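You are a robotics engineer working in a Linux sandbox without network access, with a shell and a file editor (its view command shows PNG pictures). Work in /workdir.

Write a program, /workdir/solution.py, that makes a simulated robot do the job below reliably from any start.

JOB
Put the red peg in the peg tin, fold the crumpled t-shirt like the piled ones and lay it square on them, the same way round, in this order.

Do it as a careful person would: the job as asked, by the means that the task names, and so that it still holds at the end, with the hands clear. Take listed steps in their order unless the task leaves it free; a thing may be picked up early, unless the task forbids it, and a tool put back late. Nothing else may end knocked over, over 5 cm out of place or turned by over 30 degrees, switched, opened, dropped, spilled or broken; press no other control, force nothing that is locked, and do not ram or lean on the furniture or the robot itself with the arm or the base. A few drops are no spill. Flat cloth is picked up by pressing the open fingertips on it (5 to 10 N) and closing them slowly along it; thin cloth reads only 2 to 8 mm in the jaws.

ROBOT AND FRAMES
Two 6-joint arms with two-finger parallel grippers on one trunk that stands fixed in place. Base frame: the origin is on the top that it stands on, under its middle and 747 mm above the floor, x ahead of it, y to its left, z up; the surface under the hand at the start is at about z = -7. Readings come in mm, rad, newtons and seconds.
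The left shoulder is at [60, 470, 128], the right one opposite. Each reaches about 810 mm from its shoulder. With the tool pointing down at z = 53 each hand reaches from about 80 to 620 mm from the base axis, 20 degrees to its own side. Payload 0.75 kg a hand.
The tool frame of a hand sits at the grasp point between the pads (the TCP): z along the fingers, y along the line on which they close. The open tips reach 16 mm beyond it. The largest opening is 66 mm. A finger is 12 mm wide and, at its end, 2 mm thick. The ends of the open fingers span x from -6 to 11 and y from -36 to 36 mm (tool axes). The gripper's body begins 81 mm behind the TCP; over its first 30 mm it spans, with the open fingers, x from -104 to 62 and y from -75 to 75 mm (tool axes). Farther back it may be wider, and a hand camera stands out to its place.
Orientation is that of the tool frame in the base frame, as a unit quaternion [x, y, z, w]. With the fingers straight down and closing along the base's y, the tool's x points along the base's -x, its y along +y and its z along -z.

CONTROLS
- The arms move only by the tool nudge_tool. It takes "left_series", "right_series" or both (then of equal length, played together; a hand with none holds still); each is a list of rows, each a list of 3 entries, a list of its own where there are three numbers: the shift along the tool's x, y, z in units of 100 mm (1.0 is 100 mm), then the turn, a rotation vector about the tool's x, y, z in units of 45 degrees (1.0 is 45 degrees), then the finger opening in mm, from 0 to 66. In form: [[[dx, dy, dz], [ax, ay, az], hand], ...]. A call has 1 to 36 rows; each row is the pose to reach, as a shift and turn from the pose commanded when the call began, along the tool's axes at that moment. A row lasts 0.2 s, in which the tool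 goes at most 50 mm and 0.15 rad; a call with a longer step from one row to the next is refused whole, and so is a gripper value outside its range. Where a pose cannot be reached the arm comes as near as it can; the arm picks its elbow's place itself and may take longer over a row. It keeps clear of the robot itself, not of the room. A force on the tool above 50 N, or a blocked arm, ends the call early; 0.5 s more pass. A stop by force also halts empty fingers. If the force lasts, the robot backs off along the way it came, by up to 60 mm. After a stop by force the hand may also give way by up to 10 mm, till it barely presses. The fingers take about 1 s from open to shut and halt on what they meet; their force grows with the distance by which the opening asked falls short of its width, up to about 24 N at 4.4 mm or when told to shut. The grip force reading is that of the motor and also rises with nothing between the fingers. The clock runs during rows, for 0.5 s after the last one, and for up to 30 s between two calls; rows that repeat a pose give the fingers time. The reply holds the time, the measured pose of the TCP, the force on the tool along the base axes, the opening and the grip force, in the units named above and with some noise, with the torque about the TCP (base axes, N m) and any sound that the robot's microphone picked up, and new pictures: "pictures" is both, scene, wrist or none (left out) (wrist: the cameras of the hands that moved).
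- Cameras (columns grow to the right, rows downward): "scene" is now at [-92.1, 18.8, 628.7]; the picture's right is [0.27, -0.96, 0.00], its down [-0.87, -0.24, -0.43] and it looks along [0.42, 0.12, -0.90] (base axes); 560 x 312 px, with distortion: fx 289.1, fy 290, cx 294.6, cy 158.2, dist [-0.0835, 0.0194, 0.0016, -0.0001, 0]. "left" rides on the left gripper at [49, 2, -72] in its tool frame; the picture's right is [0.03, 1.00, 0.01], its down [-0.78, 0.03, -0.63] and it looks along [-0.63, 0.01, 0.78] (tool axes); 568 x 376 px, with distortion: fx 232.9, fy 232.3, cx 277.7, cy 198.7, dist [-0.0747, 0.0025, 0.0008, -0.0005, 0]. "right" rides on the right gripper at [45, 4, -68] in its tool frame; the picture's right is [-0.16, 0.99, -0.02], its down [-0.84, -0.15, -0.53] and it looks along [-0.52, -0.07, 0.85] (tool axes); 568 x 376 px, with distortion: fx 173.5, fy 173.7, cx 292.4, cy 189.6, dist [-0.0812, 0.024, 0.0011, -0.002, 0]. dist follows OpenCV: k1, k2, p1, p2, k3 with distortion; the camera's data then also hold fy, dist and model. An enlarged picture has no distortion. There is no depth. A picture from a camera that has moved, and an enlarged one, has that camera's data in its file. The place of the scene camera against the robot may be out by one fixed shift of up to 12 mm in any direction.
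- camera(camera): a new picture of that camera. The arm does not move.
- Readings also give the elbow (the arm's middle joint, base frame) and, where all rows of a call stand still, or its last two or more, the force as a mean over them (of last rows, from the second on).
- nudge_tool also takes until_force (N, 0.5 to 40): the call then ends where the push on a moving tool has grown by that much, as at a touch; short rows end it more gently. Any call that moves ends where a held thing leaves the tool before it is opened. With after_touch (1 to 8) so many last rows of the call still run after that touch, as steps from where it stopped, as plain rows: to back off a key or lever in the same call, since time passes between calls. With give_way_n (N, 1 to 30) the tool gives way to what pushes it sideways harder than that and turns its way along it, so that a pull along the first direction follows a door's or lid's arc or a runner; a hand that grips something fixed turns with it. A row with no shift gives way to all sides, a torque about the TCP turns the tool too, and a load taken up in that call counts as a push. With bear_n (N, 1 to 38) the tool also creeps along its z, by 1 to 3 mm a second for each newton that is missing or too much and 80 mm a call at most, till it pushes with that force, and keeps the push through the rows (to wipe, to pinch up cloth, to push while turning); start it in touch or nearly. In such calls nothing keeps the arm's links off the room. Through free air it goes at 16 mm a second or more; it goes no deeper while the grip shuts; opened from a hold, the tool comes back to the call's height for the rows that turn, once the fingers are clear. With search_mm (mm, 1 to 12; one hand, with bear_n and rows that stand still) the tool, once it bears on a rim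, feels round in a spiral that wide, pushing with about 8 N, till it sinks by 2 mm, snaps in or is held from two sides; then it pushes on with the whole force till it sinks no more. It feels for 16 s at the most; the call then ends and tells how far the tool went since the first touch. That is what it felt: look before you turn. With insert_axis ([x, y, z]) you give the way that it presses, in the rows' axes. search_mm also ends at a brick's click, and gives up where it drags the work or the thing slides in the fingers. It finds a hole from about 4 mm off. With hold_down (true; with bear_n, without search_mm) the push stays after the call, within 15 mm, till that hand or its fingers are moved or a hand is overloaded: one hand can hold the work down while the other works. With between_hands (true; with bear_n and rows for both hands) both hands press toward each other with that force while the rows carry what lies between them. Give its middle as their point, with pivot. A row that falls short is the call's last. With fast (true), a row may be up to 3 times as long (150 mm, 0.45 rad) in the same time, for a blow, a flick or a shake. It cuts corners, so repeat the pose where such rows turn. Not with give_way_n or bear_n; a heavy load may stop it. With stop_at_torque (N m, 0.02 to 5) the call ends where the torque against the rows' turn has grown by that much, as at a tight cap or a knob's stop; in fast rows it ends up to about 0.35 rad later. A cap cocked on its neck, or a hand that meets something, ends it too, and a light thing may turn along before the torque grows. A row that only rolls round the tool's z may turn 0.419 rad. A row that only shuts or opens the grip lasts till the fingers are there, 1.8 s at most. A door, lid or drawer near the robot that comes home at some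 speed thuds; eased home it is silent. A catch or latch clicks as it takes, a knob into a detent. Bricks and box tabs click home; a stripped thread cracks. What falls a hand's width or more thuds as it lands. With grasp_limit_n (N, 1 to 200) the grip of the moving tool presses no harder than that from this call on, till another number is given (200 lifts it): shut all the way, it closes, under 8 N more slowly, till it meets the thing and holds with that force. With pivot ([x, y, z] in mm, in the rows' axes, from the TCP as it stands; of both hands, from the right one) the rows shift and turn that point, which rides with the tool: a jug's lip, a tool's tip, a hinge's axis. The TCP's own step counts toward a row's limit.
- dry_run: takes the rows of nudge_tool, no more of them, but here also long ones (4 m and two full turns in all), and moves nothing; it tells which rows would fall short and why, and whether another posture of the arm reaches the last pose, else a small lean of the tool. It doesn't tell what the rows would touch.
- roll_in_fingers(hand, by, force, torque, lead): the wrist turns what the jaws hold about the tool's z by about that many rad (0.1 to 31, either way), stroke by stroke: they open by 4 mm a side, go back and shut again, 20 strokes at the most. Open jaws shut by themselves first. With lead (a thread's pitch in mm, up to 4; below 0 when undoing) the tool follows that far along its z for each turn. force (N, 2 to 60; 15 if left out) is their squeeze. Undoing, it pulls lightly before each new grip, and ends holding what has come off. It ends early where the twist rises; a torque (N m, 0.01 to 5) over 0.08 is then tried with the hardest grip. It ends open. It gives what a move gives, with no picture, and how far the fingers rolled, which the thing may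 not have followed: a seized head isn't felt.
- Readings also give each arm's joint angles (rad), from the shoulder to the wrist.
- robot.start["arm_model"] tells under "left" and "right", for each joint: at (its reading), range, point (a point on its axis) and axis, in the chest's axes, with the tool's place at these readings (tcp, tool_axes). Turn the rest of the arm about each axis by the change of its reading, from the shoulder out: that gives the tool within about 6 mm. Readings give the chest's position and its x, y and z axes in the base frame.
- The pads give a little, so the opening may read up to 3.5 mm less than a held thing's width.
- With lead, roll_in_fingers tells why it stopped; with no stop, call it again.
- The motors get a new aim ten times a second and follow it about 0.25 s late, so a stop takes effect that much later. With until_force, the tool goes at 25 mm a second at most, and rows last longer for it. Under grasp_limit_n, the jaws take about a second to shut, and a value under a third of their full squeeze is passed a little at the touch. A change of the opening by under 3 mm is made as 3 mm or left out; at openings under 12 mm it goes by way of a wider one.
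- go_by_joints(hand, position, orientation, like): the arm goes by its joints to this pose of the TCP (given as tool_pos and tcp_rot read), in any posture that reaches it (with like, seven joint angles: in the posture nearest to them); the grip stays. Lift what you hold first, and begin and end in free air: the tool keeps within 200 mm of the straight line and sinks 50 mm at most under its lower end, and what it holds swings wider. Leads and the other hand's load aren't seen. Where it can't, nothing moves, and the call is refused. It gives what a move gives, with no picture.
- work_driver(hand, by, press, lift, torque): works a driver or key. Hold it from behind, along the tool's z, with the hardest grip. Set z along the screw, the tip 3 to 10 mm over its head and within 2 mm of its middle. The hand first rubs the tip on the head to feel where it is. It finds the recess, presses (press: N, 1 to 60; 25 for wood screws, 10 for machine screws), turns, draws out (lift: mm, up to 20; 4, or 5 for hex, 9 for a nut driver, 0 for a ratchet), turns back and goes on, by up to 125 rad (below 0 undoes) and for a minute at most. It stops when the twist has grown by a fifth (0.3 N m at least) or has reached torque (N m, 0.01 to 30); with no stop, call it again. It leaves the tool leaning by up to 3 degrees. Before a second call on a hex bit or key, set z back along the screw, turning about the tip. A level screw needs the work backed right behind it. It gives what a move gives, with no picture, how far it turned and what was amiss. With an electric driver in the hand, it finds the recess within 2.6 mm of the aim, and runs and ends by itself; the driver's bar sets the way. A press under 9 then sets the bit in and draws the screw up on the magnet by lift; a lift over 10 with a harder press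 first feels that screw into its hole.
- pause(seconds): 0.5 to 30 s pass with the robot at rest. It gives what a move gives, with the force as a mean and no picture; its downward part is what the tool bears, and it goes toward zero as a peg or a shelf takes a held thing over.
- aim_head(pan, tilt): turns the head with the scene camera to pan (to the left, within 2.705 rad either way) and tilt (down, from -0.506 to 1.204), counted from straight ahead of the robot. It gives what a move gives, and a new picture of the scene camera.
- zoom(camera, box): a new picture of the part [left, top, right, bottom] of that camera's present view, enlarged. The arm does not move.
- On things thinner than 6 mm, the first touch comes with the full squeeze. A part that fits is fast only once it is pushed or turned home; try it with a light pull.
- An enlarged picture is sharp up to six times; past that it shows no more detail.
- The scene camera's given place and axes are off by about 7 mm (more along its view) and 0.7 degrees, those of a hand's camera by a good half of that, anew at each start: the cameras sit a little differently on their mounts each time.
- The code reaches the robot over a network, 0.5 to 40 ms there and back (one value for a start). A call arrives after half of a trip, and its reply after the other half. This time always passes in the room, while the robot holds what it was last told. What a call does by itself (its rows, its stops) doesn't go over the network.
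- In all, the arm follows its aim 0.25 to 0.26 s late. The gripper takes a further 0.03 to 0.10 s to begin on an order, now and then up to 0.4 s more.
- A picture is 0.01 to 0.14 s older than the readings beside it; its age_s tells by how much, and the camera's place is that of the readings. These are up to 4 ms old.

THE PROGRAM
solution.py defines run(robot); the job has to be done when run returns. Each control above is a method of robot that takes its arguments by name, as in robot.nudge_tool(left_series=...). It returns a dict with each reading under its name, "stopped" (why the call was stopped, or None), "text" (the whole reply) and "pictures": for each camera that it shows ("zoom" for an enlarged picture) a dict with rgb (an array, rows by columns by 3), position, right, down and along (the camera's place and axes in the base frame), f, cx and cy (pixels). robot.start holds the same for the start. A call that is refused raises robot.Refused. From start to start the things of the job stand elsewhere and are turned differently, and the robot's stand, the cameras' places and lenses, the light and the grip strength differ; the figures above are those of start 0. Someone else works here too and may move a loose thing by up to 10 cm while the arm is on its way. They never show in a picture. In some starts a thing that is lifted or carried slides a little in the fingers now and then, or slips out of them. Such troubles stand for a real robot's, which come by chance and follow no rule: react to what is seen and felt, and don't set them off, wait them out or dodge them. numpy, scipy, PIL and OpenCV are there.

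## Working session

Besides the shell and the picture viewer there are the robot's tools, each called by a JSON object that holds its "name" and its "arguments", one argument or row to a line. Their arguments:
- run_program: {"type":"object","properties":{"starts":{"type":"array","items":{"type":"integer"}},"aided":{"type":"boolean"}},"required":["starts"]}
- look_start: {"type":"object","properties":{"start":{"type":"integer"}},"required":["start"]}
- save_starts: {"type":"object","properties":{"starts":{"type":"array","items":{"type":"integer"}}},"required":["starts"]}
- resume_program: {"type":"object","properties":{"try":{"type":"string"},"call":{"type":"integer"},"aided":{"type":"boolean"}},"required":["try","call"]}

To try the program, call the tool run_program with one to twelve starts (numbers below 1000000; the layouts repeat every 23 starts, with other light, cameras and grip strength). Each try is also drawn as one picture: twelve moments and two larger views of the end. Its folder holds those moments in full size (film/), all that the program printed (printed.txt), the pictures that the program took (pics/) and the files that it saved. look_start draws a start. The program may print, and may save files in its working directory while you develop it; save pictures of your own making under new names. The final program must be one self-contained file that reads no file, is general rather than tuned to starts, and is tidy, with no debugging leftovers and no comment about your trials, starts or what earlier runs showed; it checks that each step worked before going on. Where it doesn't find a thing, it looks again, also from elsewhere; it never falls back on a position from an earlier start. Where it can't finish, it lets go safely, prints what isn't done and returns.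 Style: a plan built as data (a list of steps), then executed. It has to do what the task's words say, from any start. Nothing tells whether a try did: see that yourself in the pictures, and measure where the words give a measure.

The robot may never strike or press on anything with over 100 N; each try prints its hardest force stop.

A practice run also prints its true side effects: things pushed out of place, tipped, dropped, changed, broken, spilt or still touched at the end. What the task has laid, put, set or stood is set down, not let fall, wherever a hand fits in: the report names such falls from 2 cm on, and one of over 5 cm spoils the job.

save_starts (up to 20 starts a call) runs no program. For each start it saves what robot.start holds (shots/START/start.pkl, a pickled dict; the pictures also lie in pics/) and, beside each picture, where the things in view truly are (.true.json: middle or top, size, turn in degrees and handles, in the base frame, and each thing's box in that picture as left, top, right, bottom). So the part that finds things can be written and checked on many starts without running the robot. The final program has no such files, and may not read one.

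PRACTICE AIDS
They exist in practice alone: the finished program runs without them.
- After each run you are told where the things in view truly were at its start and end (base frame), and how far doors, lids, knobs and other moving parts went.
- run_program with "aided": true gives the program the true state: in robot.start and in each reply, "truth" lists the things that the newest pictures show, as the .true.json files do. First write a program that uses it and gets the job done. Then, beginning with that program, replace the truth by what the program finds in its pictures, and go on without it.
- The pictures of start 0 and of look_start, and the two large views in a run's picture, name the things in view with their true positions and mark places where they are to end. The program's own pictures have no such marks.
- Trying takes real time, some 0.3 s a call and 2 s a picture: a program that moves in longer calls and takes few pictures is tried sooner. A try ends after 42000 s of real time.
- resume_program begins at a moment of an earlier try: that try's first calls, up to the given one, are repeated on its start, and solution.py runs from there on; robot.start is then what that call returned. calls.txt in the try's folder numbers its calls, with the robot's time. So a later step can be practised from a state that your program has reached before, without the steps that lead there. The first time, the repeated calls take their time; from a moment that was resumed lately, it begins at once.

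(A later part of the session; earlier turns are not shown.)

```bash
cd /workdir && cat src/30_things.py src/40_job.py
```

```text
# ---------------------------------------------------------------- things on the table

GRID = 1.5  # mm to a cell of the view from above
TIN_HEIGHT, PILE_HEIGHT, BASKET_HEIGHT, PEG_HEIGHT = 34.0, 41.0, 74.0, 16.0


class View:
    """A region ((x, y) low and high) of the table as one picture shows it."""

    def __init__(self, picture, region, table):
        self.picture, self.table, self.low = picture, table, vec(*region[0])
        self.xy = np.dstack(np.meshgrid(*(np.arange(a, b, GRID) for a, b in zip(*region)), indexing="ij"))
        self.red, self.green, self.blue = channels(picture)
        rows, columns = self.red.shape
        seen = picture.on_level(np.dstack(np.meshgrid(np.arange(columns), np.arange(rows))), table)
        self.within = ((seen > region[0]) & (seen < region[1])).all(-1)

    def above(self, image, height):
        """An image of the picture's size, seen from above as if it all lay at this height."""
        points = np.dstack([self.xy, np.full(self.xy.shape[:2], self.table + height)])
        return cv2.remap(image.astype(np.float32), self.picture.project(points).astype(np.float32),
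                         None, cv2.INTER_LINEAR)

    def footprints(self, mask, *heights):
        """Outlines (x, y) of the masked things, whose sides are upright between these heights."""
        cells = np.all([self.above(mask, height) > 0.5 for height in heights], axis=0)
        return [self.low + GRID * patch[:, ::-1] for patch in patches(cells)]

    def standing_out(self, tint, by):
        """Convex patches that have this much more of a tint than the table."""
        mask = self.within & (tint > np.median(tint[self.within]) + by)
        gap = disc(int(np.ceil(self.picture.focal[0] / 160)))
        mask = cv2.morphologyEx(mask.astype(np.uint8), cv2.MORPH_CLOSE, gap)
        return filled(mask.shape, [cv2.convexHull(patch) for patch in patches(mask)])

    def patch_like(self, tint, size, *heights):
        """Outline of the most tinted patch of about this length and width, or None."""
        def misfit(outline):
            return np.linalg.norm(vec(*Box.around(outline)[2:]) - size)

        found = [outline for by in (1.2, 0.9, 0.7, 0.55, 0.42, 0.3, 0.22, 0.15)
                 for outline in self.footprints(self.standing_out(tint, by), *heights)[:3]]
        found = [outline for outline in found if misfit(outline) < 0.22 * size[0]]
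        return min((o for o in found if depth_in(o, found[0].mean(0)) > 0), key=misfit, default=None)

    def cloth(self):
        """Pixels of the green shirts, with their prints."""
        tint = self.green - self.red
        sure = tint[self.within & (tint > 0.22)]
        limit = max(np.median(sure) - 0.25, 0.08) if sure.size else np.inf
        mask = (tint > limit) & (self.green - self.blue > 0.04)
        return filled(mask.shape, patches(cv2.morphologyEx(mask.astype(np.uint8), cv2.MORPH_OPEN, disc(1))))


def find_peg(view):
    outline = view.patch_like(view.red - 1.4 * view.green + 0.4 * view.blue, (76, 22), 0.6 * PEG_HEIGHT)
    if outline is None:
        return None
    spread = cv2.moments(outline.astype(np.float32))
    return Box.around(outline)._replace(yaw=heading(vec(spread["mu20"] - spread["mu02"], 2 * spread["mu11"])) / 2)


def find_tin(view):
    outline = view.patch_like(1.6 * view.green - view.blue, (141, 76), 0, TIN_HEIGHT + 1)
    return None if outline is None else Box.around(outline)


def free_place_in(view, tin):
    """A place in the tin, away from the blue pegs that lie there already."""
    local = tin.local(view.xy)
    inside = (np.abs(local) < vec(tin.length, tin.width) / 2).all(-1)
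    taken = inside & (view.above(view.blue - view.red, PEG_HEIGHT) > 0.1)
    return tin.point(*(-np.clip(local[taken].mean(0), (-14, -10), (14, 10)))) if taken.any() else tin.centre


def find_basket(view):
    outlines = view.footprints(view.standing_out(view.blue - view.cloth(), 0.45), BASKET_HEIGHT)
    return outlines[0] if outlines else None


def find_pile(view):
    for outline in view.footprints(view.cloth(), 8, PILE_HEIGHT - 6):
        box = Box.around(outline)
        if 190 < box.length < 290 and 150 < box.width < 240 and area(outline) > 0.85 * box.length * box.width:
            return box
    return None


def loose_cloth(view, pile, *heights):
    """Outlines of the cloth that is not the pile."""
    mask = view.cloth()
    grown = pile._replace(length=pile.length + 22, width=pile.width + 18).outline
    corners = view.picture.project(np.array([at(xy, view.table + z) for xy in grown for z in (5, PILE_HEIGHT)]))
    cv2.fillPoly(mask, [cv2.convexHull(corners.astype(np.int32))], 0)
    return [outline for outline in view.footprints(mask, *heights) if area(outline) > 500]


def extent(points, start, end, share=50):
    """How far points (place, reach) typically reach between two places; nan where there are none."""
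    slices = [points[(points[:, 0] >= a) & (points[:, 0] < a + 5), 1] for a in np.arange(start, end, 5)]
    reaches = [s.max() for s in slices if s.size]
    return np.percentile(reaches, share) if reaches else np.nan


class Shape:
    """Cloth in the axes of a frame: u from the collar toward the hem, v to the left."""

    def __init__(self, outlines, frame):
        self.points = frame.local(np.vstack(outlines))

    def side(self, hand, start, end, share=50):
        """How far the cloth reaches to one side between two values of u."""
        return extent(self.points * (1, SIDE[hand]), start, end, share)

    def end(self, way, start, end, share=50):
        """The u of the far (way 1) or near (way -1) end between two values of v."""
        return way * extent(self.points[:, ::-1] * (1, way), min(start, end), max(start, end), share)

    def corner(self, hand):
        """The u of a far corner and how far it lies to its side, from the edges that meet there."""
        end, out = self.points[np.argmax(self.points @ direction(SIDE[hand] * 40))] * (1, SIDE[hand])
        for _ in range(2):
            end = self.end(1, SIDE[hand] * (out - 45), SIDE[hand] * (out - 12))
            out = self.side(hand, end - 45, end - 12)
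        return end, out


def tips_of(outline, reach=45.0):
    """Corners that stick out of an outline, as (point, outward direction, angle in degrees)."""
    way = np.r_[0, np.cumsum(np.linalg.norm(np.diff(outline, axis=0), axis=1))]
    line = np.column_stack([np.interp(np.arange(0, way[-1], 2.0), way, c) for c in outline.T])
    span = int(reach / 2)
    before, after = np.roll(line, span, axis=0) - line, np.roll(line, -span, axis=0) - line
    angle = np.abs(wrap(heading(before.T) - heading(after.T)))
    tips = []
    for i in np.argsort(angle):
        inward = unit(before[i] + after[i])
        if (angle[i] < 130 and depth_in(outline, line[i] + 10 * inward) > 0
                and all(np.linalg.norm(line[i] - tip.point) > 0.8 * reach for tip in tips)):
            tips.append(Tip(line[i], -inward, angle[i]))
    return tips


Tip = namedtuple("Tip", "point outward angle")


# ---------------------------------------------------------------- looking and handling

HEAD = (0.0, 1.19)  # pan and tilt that show the whole table
OTHER_HEADS = ((0.5, 1.1), (-0.5, 1.1), (0.0, 0.9))
TABLE = ((-140, -380), (590, 380))
PEG_REGION = ((20, -380), (520, 240))
BASKET_REGION = ((150, 150), (590, 650))
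SIGHTINGS = {"left": ((500, 170), (380, 60), (230, -15), (210, 190)),
             "right": ((500, -200), (360, -60), (230, 15), (150, -230))}
BARE_SPOTS = ((450, 150), (500, 200), (400, 50), (320, -20), (370, 230))


class Job:
    """What the robot knows of the room, and the moves that the steps share."""

    def __init__(self, robot):
        self.robot, self.arms = robot, Arms(robot)
        self.camera_error = np.zeros(6)
        self.head = self.overview = None
        self.table = -5.0
        self.tin = self.pile = self.basket = self.lane = self.fold_lane = self.shirt = None

    def turn_head(self, head):
        if head != self.head:
            self.head = head
            self.overview = self.robot.aim_head(pan=head[0], tilt=head[1])["pictures"]["scene"]

    def picture_of(self, points):
        """An enlarged picture that takes in these points."""
        pixels = Picture(self.overview, self.camera_error).project(np.array(points, float))
        low, high, whole = pixels.min(0), pixels.max(0), vec(*self.overview["rgb"].shape[1::-1])
        size = whole * np.clip(((high - low) / whole).max(), 1 / 6, 0.99)
        corner = np.clip((low + high - size) / 2, 0, whole - size - 0.01)
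        zoom = self.robot.zoom(camera="scene", box=np.r_[corner, corner + size].tolist())
        return Picture(zoom["pictures"]["zoom"], self.camera_error)

    def view(self, region, head=HEAD):
        self.turn_head(head)
        xs, ys = zip(*region)
        return View(self.picture_of([(x, y, self.table + 10) for x in xs for y in ys]), region, self.table)

    def seek(self, name, find, region):
        """Find a thing in a region; failing that, look again with the hands away and the head turned."""
        thing = find(self.view(region))
        for head in (HEAD,) + OTHER_HEADS:
            if thing is None:
                self.park()
                thing = find(self.view(TABLE, head))
        if thing is None:
            raise Trouble(f"cannot see {name}")
        return thing

    def above(self, xy, height):
        return at(xy, self.table + height)

    def park(self, hands=HANDS):
        """Raise the hands and take them to the sides, out of the view."""
        arms = self.arms
        arms.move({h: [arms.leaning(h, at(arms.aim[h].tip, max(arms.aim[h].tip[2], 150))),
                       arms.leaning(h, (300, SIDE[h] * 440, 190))] for h in hands})

    def hover(self, ways, height, clearance=60.0):
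        """Bring the fingertips down to `height` over the given poses, making up for the arms' lag."""
        arms = self.arms
        if not arms.move({h: [w._replace(tip=w.tip + (height + clearance) * UP), Way(w.tip + (height + 10) * UP)]
                          for h, w in ways.items()}):
            raise Trouble("a hand did not get to its place")
        arms.move({h: Way(w.tip + height * UP - arms.lag(h)) for h, w in ways.items()})

    def lower(self, hand, height):
        """Sink gently to this height over the table, or until something is met; gives the height reached."""
        arms = self.arms
        for _ in range(2):
            left = arms.tip(hand)[2] - self.table - height
            if left > 1.5:
                arms.move({hand: Way(arms.aim[hand].tip - left * UP)}, speed=25, until_force=6)
        return arms.tip(hand)[2] - self.table

    def pinch(self, ways):
        """Press the open fingertips on the cloth at these poses and shut them."""
        self.hover(ways, 10)
        for hand in ways:
            self.arms.bear(hand)
        self.arms.grip(ways, 0)
        self.check_hold(ways)

    def check_hold(self, hands, least=0.6):
        for hand in hands:
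            if self.arms.opening(hand) < least:
                raise Trouble(f"the {hand} hand has no hold")

    def carry(self, ways, **options):
        """Move with something in the hands and check that it is still there."""
        arrived = self.arms.move(ways, **options)
        self.check_hold(ways)
        if not arrived:
            raise Trouble("a move was cut short")


def around(xy, reach):
    return xy - reach, xy + reach


# ---------------------------------------------------------------- steps: getting ready

def calibrate(job):
    """Sight the shut fingertips to learn how far camera and arms are out, then feel for the table."""
    arms, sights = job.arms, []
    job.turn_head(HEAD)
    arms.grip(HANDS, 0)
    job.park()
    for hand, spots in SIGHTINGS.items():
        for i, spot in enumerate(spots):
            sight = at(spot, 120) - job.overview["position"]
            slant = np.degrees(np.arccos(-unit(sight)[2]))
            rot = pointing(heading(sight) - SIDE[hand] * 20 * (i % 2), max(54 - slant, 0), heading(sight) + 180)
            arms.move({hand: Way(at(spot, 120), rot)})
            tip = arms.tip(hand)
            picture = job.picture_of([tip + (x, y, 0) for x in (-55, 55) for y in (-55, 55)])
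            pixel, fit = find_fingertips(picture, tip, arms.rot(hand))
            if fit > 0.5:
                sights.append((HANDS.index(hand), tip, picture.data, pixel))
        job.park([hand])

    def misses(x):
        return np.array([Picture(data, x[:6]).on_level(pixel, tip[2]) - tip[:2] - x[6:].reshape(2, 2)[k]
                         for k, tip, data, pixel in sights]).reshape(-1, 2)

    usual = vec(9, 9, 11, 0.012, 0.012, 0.012, 4, 2, 4, 2)
    error = least_squares(lambda x: np.r_[misses(x).ravel() / 2, x / usual], 0 * usual, x_scale=usual, loss="soft_l1").x
    if (np.linalg.norm(misses(error), axis=1) < 6).sum() < 5:
        raise Trouble("the fingertips were not seen clearly")
    job.camera_error = error[:6]
    for hand, shift in zip(HANDS, error[6:].reshape(2, 2)):
        arms.correct(hand, at(shift, 0))

    view = job.view(TABLE)
    things = view.footprints(view.cloth(), 0) + [box.outline for box in (find_peg(view), find_tin(view)) if box]
    job.basket = find_basket(job.view(BASKET_REGION))
    things += [job.basket] if job.basket is not None else []
    spot = min(BARE_SPOTS, key=lambda xy: max((depth_in(thing, xy) for thing in things), default=0))
    job.hover({"left": Way(job.above(spot, 0), pointing(arms.bearing("left", spot)))}, 20, 110)
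    arms.bear("left", rows=16)
    if abs(arms.tip("left")[2] - job.table) > 17:
        raise Trouble("the table was not felt where it should be")
    job.table = arms.tip("left")[2]
    job.park(["left"])


# ---------------------------------------------------------------- steps: the peg

def peg_holds(job, peg, place):
    """A hand and its orientations to take the peg, to carry it and to lay it lengthwise in the tin."""
    tilts = sorted(((lean, cant) for lean in range(0, 41, 5) for cant in range(-20, 21, 5)),
                   key=lambda tilt: tilt[0] + 3 * abs(tilt[1]))
    for lean, cant in tilts:
        for hand in ("right", "left"):
            def rots(xy, axis):
                yaws = sorted((axis, axis + 180), key=lambda yaw: abs(wrap(yaw - job.arms.bearing(hand, xy) / 2)))
                poses = [turn(yaw) * Rotation.from_euler("x", cant, degrees=True) * pointing(0, lean) for yaw in yaws]
                return [rot for rot in poses if all(job.arms.reaches(hand, job.above(xy, z), rot) for z in (0, 150))]

            take, lay = rots(peg.centre, peg.yaw), rots(place, job.tin.yaw)
            if take and lay:
                return hand, take[0], job.arms.leaning(hand, job.above(place, 150)).rot, lay[0]
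    raise Trouble("the red peg is out of reach")


def stow_peg(job):
    """Set the red peg down in the tin."""
    arms = job.arms
    if peg_is_stowed(job):
        return
    peg = job.seek("the red peg", find_peg, PEG_REGION)
    hand, take, bring, lay = peg_holds(job, peg, job.tin.centre)
    arms.move({hand: Way(job.above(peg.centre, 150), take, 46)})
    again = find_peg(job.view(around(peg.centre, 150)))
    if again and np.linalg.norm(again.centre - peg.centre) > 20:
        raise Trouble("the red peg has moved")
    job.hover({hand: Way(job.above(peg.centre, 0))}, 24, 20)
    if job.lower(hand, 3) > PEG_HEIGHT - 4:
        raise Trouble("the fingers came down on something")
    arms.grip([hand], 0)
    job.check_hold([hand], 8)
    grasp_height = arms.tip(hand)[2] - job.table
    job.carry({hand: [Way(job.above(peg.centre, 110)), Way(job.above(job.tin.centre, 150), bring), Way(rot=lay)]})

    view = job.view(around(job.tin.centre, 170))
    job.tin = find_tin(view) or job.tin
    place = job.above(free_place_in(view, job.tin), grasp_height)
    job.hover({hand: Way(place)}, TIN_HEIGHT + 8, 30)
    job.lower(hand, grasp_height + 5)
    arms.grip([hand], arms.opening(hand) + 10)
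    arms.move({hand: Way(arms.aim[hand].tip + 80 * UP)})
    job.park([hand])
    if not peg_is_stowed(job):
        raise Trouble("the red peg is not in the tin")


def peg_is_stowed(job):
    job.tin = job.seek("the peg tin", find_tin, PEG_REGION)
    peg = find_peg(job.view(around(job.tin.centre, 110)))
    return peg is not None and depth_in(job.tin.outline, peg.centre) > 8
```

```bash
cd /workdir && cat st.py mont.py; ls runs/040_start0; for s in 0 2 4 8 12 16 17 19; do echo == $s; grep -E "stopped|reach|TROUBLE|^grip|force" runs/040_start$s/log.txt | grep -v "touch\|until" | cut -c1-260; done
```

```text
import sys,glob,cv2,re,os
from mont import mont
run,cols,scale=sys.argv[1],int(sys.argv[2]),float(sys.argv[3]);ims=[]
for pat in sys.argv[4:]:
  name,_,k=pat.partition(':')
  for d in sorted(glob.glob(f'/workdir/runs/{run}_start*'),key=lambda d:int(re.findall(r'start(\d+)',d)[0])):
    fs=sorted(glob.glob(f'{d}/top_*_{name}.png'))
    try: f=fs[int(k or 0)]
    except IndexError: continue
    im=cv2.imread(f);im=cv2.resize(im,None,fx=scale,fy=scale,interpolation=cv2.INTER_CUBIC if scale>1 else cv2.INTER_AREA)
    cv2.putText(im,d.split('start')[-1]+' '+name,(3,14),0,0.5,(0,255,255),1);ims.append(im)
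mont(ims,'/workdir/tmp/v.png',cols)
import sys,cv2,numpy as np,glob,os
def mont(files,out,cols=3,scale=1.0):
    ims=[]
    for f in files:
        im=cv2.imread(f) if isinstance(f,str) else f
        if scale!=1: im=cv2.resize(im,None,fx=scale,fy=scale,interpolation=cv2.INTER_CUBIC if scale>1 else cv2.INTER_AREA)
        if isinstance(f,str): cv2.putText(im,os.path.basename(f)[:-4],(3,13),0,0.45,(0,255,255),1)
        ims.append(im)
    h=max(i.shape[0] for i in ims);w=max(i.shape[1] for i in ims)
    cols=min(cols,len(ims))
    rows=(len(ims)+cols-1)//cols
    M=np.zeros((rows*h,cols*w,3),np.uint8)
    for k,i in enumerate(ims): M[k//cols*h:k//cols*h+i.shape[0],k%cols*w:k%cols*w+i.shape[1]]=i
    cv2.imwrite(out,M)
if __name__=='__main__':
    mont(sys.argv[3:],'/workdir/tmp/v.png',int(sys.argv[1]),float(sys.argv[2]))
calls.txt
film
film.png
k_01_take_sleeves.pkl
k_02_take_sleeves.pkl
k_03_lay_by_hem.pkl
k_04_fold_side.pkl
k_05_fold_side.pkl
k_06_fold_side.pkl
k_07_fold_side.pkl
k_08_fold_side.pkl
k_09_fold_in_half.pkl
k_10_fold_in_half.pkl
k_11_lay_on_pile.pkl
k_12_lay_on_pile.pkl
k_13_down.pkl
k_14_laid.pkl
k_15_final.pkl
log.txt
pics
printed.txt
solution.py
top_01_take_sleeves.png
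top_02_take_sleeves.png
top_03_lay_by_hem.png
top_04_fold_side.png
top_05_fold_side.png
top_06_fold_side.png
top_07_fold_side.png
top_08_fold_side.png
top_09_fold_in_half.png
top_10_fold_in_half.png
top_11_lay_on_pile.png
top_12_lay_on_pile.png
top_13_down.png
top_14_laid.png
top_15_final.png
== 0
#42 t=54.4 stow_peg>lower r[ 253 -196   13] o14.9 F[ 0 -2  0] ['stopped in row 7 (right hand): the force on the tool changed by as much as was asked; the commanded pose now l']
#43 t=55.5 stow_peg>lower r[ 255 -193   13] o14.9 F[2 4 2] ['stopped in row 3 (right hand): the force on the tool changed by as much as was asked; the commanded pose now l']
#119 t=193.7 fold_in_half>park l[194 141 106] o22.1 F[ 3 -2  1] r[189 -37  95] o21.8 F[2 5 0] ['stopped in row 3 (right hand): the force on the tool passed its limit at 64 N (the readings are from after the']
grip [ 60.  -10.4] 61.1948975808526 201.4570094461361
== 2
#119 t=189.9 fold_in_half>park l[181 129 103] o21.4 F[ 3 -3  0] r[187 -53 100] o22.1 F[3 5 0] ['stopped in row 3 (right hand): the force on the tool passed its limit at 65 N (the readings are from after the']
grip [62.2  0.2] 58.28160253596682 183.22346528139536
== 4
#119 t=192.3 fold_in_half>park l[179 143 109] o22.0 F[ 3 -2  0] r[196 -38 104] o22.3 F[3 5 0] ['stopped in row 4 (right hand): the force on the tool passed its limit at 65 N (the readings are from after the']
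grip [61.9 -1.9] 63.37225506192011 213.458752077915
== 8
#118 t=196.2 fold_in_half>park l[177 120  89] o21.8 F[ 2 -2  0] r[181 -53  96] o21.8 F[2 4 0] ['left hand out of reach, approached as far as the arm can: row 3 (row 3: the arm would meet the other arm; shor', 'stopped in row 3 (right hand): the force on the to
TROUBLE lay_on_pile the right hand has no hold
#133 t=220.0 park l[165 102   5] o30.2 F[-1  2  5] r[177 -55  18] o30.0 F[ 1 -2  4] ['left hand out of reach, approached as far as the arm can: row 3 (row 3: the arm would meet the other arm; shor', 'stopped in row 4 (right hand): the force on the tool passed 
#141 t=233.6 scoop>bear r[209 -42  16] o59.9 F[-1  3  1] ['stopped in row 9 (right hand): the force on the tool passed its limit at 50 N (the readings are from after the']
grip [ 66.5 -15.3] 55.297613356712056 228.77415225724798
== 12
#118 t=189.2 fold_in_half>park l[171 180 108] o21.7 F[ 2 -2  0] r[190   0 109] o22.0 F[3 6 2] ['stopped in row 3 (right hand): the force on the tool passed its limit at 69 N (the readings are from after the']
grip [61.4 -7.4] 43.61496271162091 204.39112257314753
#130 t=215.1 lay_on_pile>carry l[ 205 -207  299] o5.2 F[-4 12 -5] r[ 209 -306  290] o4.2 F[4 2 4] ['left hand out of reach, approached as far as the arm can: row 9 (row 9: the arm is stretched; short by 13.0 mm']
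TROUBLE lay_on_pile a move was cut short
== 16
#37 t=49.8 stow_peg>lower r[386 113   3] o46.5 F[-1 -5  0] ['stopped in row 1 (right hand): the force on the tool changed by as much as was asked; the commanded pose now l']
#43 t=59.3 stow_peg>lower r[ 321 -168   20] o15.0 F[ 2  1 -1] ['stopped in row 8 (right hand): the force on the tool changed by as much as was asked; the commanded pose now l']
#44 t=60.5 stow_peg>lower r[ 322 -168   19] o15.0 F[ 0  0 -1] ['stopped in row 3 (right hand): the force on the tool changed by as much as was asked; the commanded pose now l']
#120 t=198.0 fold_in_half>park l[177 168 123] o21.9 F[ 3 -4  0] r[184 -37 118] o21.6 F[3 6 1] ['stopped in row 4 (left hand): the force on the tool passed its limit at 57 N (the readings are from after the ']
grip [62.  -1.1] 62.87259484700943 232.70357035459963
#132 t=221.0 lay_on_pile>carry l[ -56 -105  269] o3.3 F[ 1 -9  2] r[ -96 -234  264] o3.3 F[1 2 4] ["left hand out of reach, approached as far as the arm can: row 15 (row 15: the arm would meet the robot's body;"]
TROUBLE lay_on_pile a move was cut short
== 17
#119 t=193.4 fold_in_half>park l[168 165 116] o22.2 F[ 4 -3  1] r[182 -34 121] o21.8 F[4 4 2] ['stopped in row 4 (right hand): the force on the tool passed its limit at 58 N (the readings are from after the']
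#129 t=210.4 lay_on_pile>scoop r[171  -1  10] o30.3 F[-2 -4  7] ["right hand out of reach, approached as far as the arm can: row 7 (row 7: the arm would meet the robot's body; "]
grip [60.9 -5.6] 65.7522748608279 232.69295002457858
== 19
TROUBLE lay_by_hem the left hand has no hold
#125 t=204.7 fold_in_half>park l[175 119 114] o21.4 F[ 2 -3  0] r[186 -79 113] o22.1 F[3 3 0] ['stopped in row 4 (left hand): the force on the tool passed its limit at 67 N (the readings are from after the ']
#135 t=221.2 lay_on_pile>scoop r[179 -53   5] o40.6 F[ -5 -12  15] ["right hand out of reach, approached as far as the arm can: row 5 (row 5: the arm would meet the robot's body; "]
TROUBLE lay_on_pile the left hand has no hold
#140 t=226.1 park l[186 124  30] o30.0 F[1 1 4] r[191 -82  34] o30.2 F[ 0 -2  3] ['stopped in row 5 (left hand): the force on the tool passed its limit at 50 N (the readings are from after the ']
#143 t=228.7 scoop>hover l[182 130  14] o59.6 F[-2  0  0] r[183  -1  16] o60.3 F[0 2 0] ['stopped in row 1 (left hand): the force on the tool passed its limit at 50 N (the readings are from after the ']
#145 t=233.1 scoop>bear l[181 129  13] o59.8 F[-1  0  2] ['stopped in row 9 (left hand): the force on the tool passed its limit at 50 N (the readings are from after the ']
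TROUBLE lay_on_pile the left hand has no hold
#154 t=250.7 park l[177 137   5] o30.0 F[ 0 -2  4] r[179   3  15] o30.4 F[2 4 2] ['right hand out of reach, approached as far as the arm can: row 3 (row 3: the arm would meet the other arm; sho', 'stopped in row 3 (right hand): the force on the tool passed its
#157 t=253.0 scoop>hover l[198 142  14] o60.0 F[-1  1  2] r[198  23  25] o60.4 F[-1  4 -1] ["right hand out of reach, approached as far as the arm can: row 1 (row 1: the arm would meet the robot's body; ", 'stopped in row 1 (right hand): the force on the tool 
#162 t=263.0 scoop>bear r[197  21  19] o60.4 F[0 5 0] ['stopped in row 6 (right hand): the force on the tool passed its limit at 50 N (the readings are from after the']
TROUBLE lay_on_pile the left hand has no hold
```

```bash
cd /workdir && python3 st.py 040 6 0.75 fold_side:0 && cp tmp/v.png tmp/v1.png && python3 st.py 040 6 1.0 fold_in_half:0 && cp tmp/v.png tmp/v2.png && python3 st.py 040 8 0.95 lay_on_pile:0 lay_on_pile:1 down laid final
```

```text
(no output)
```

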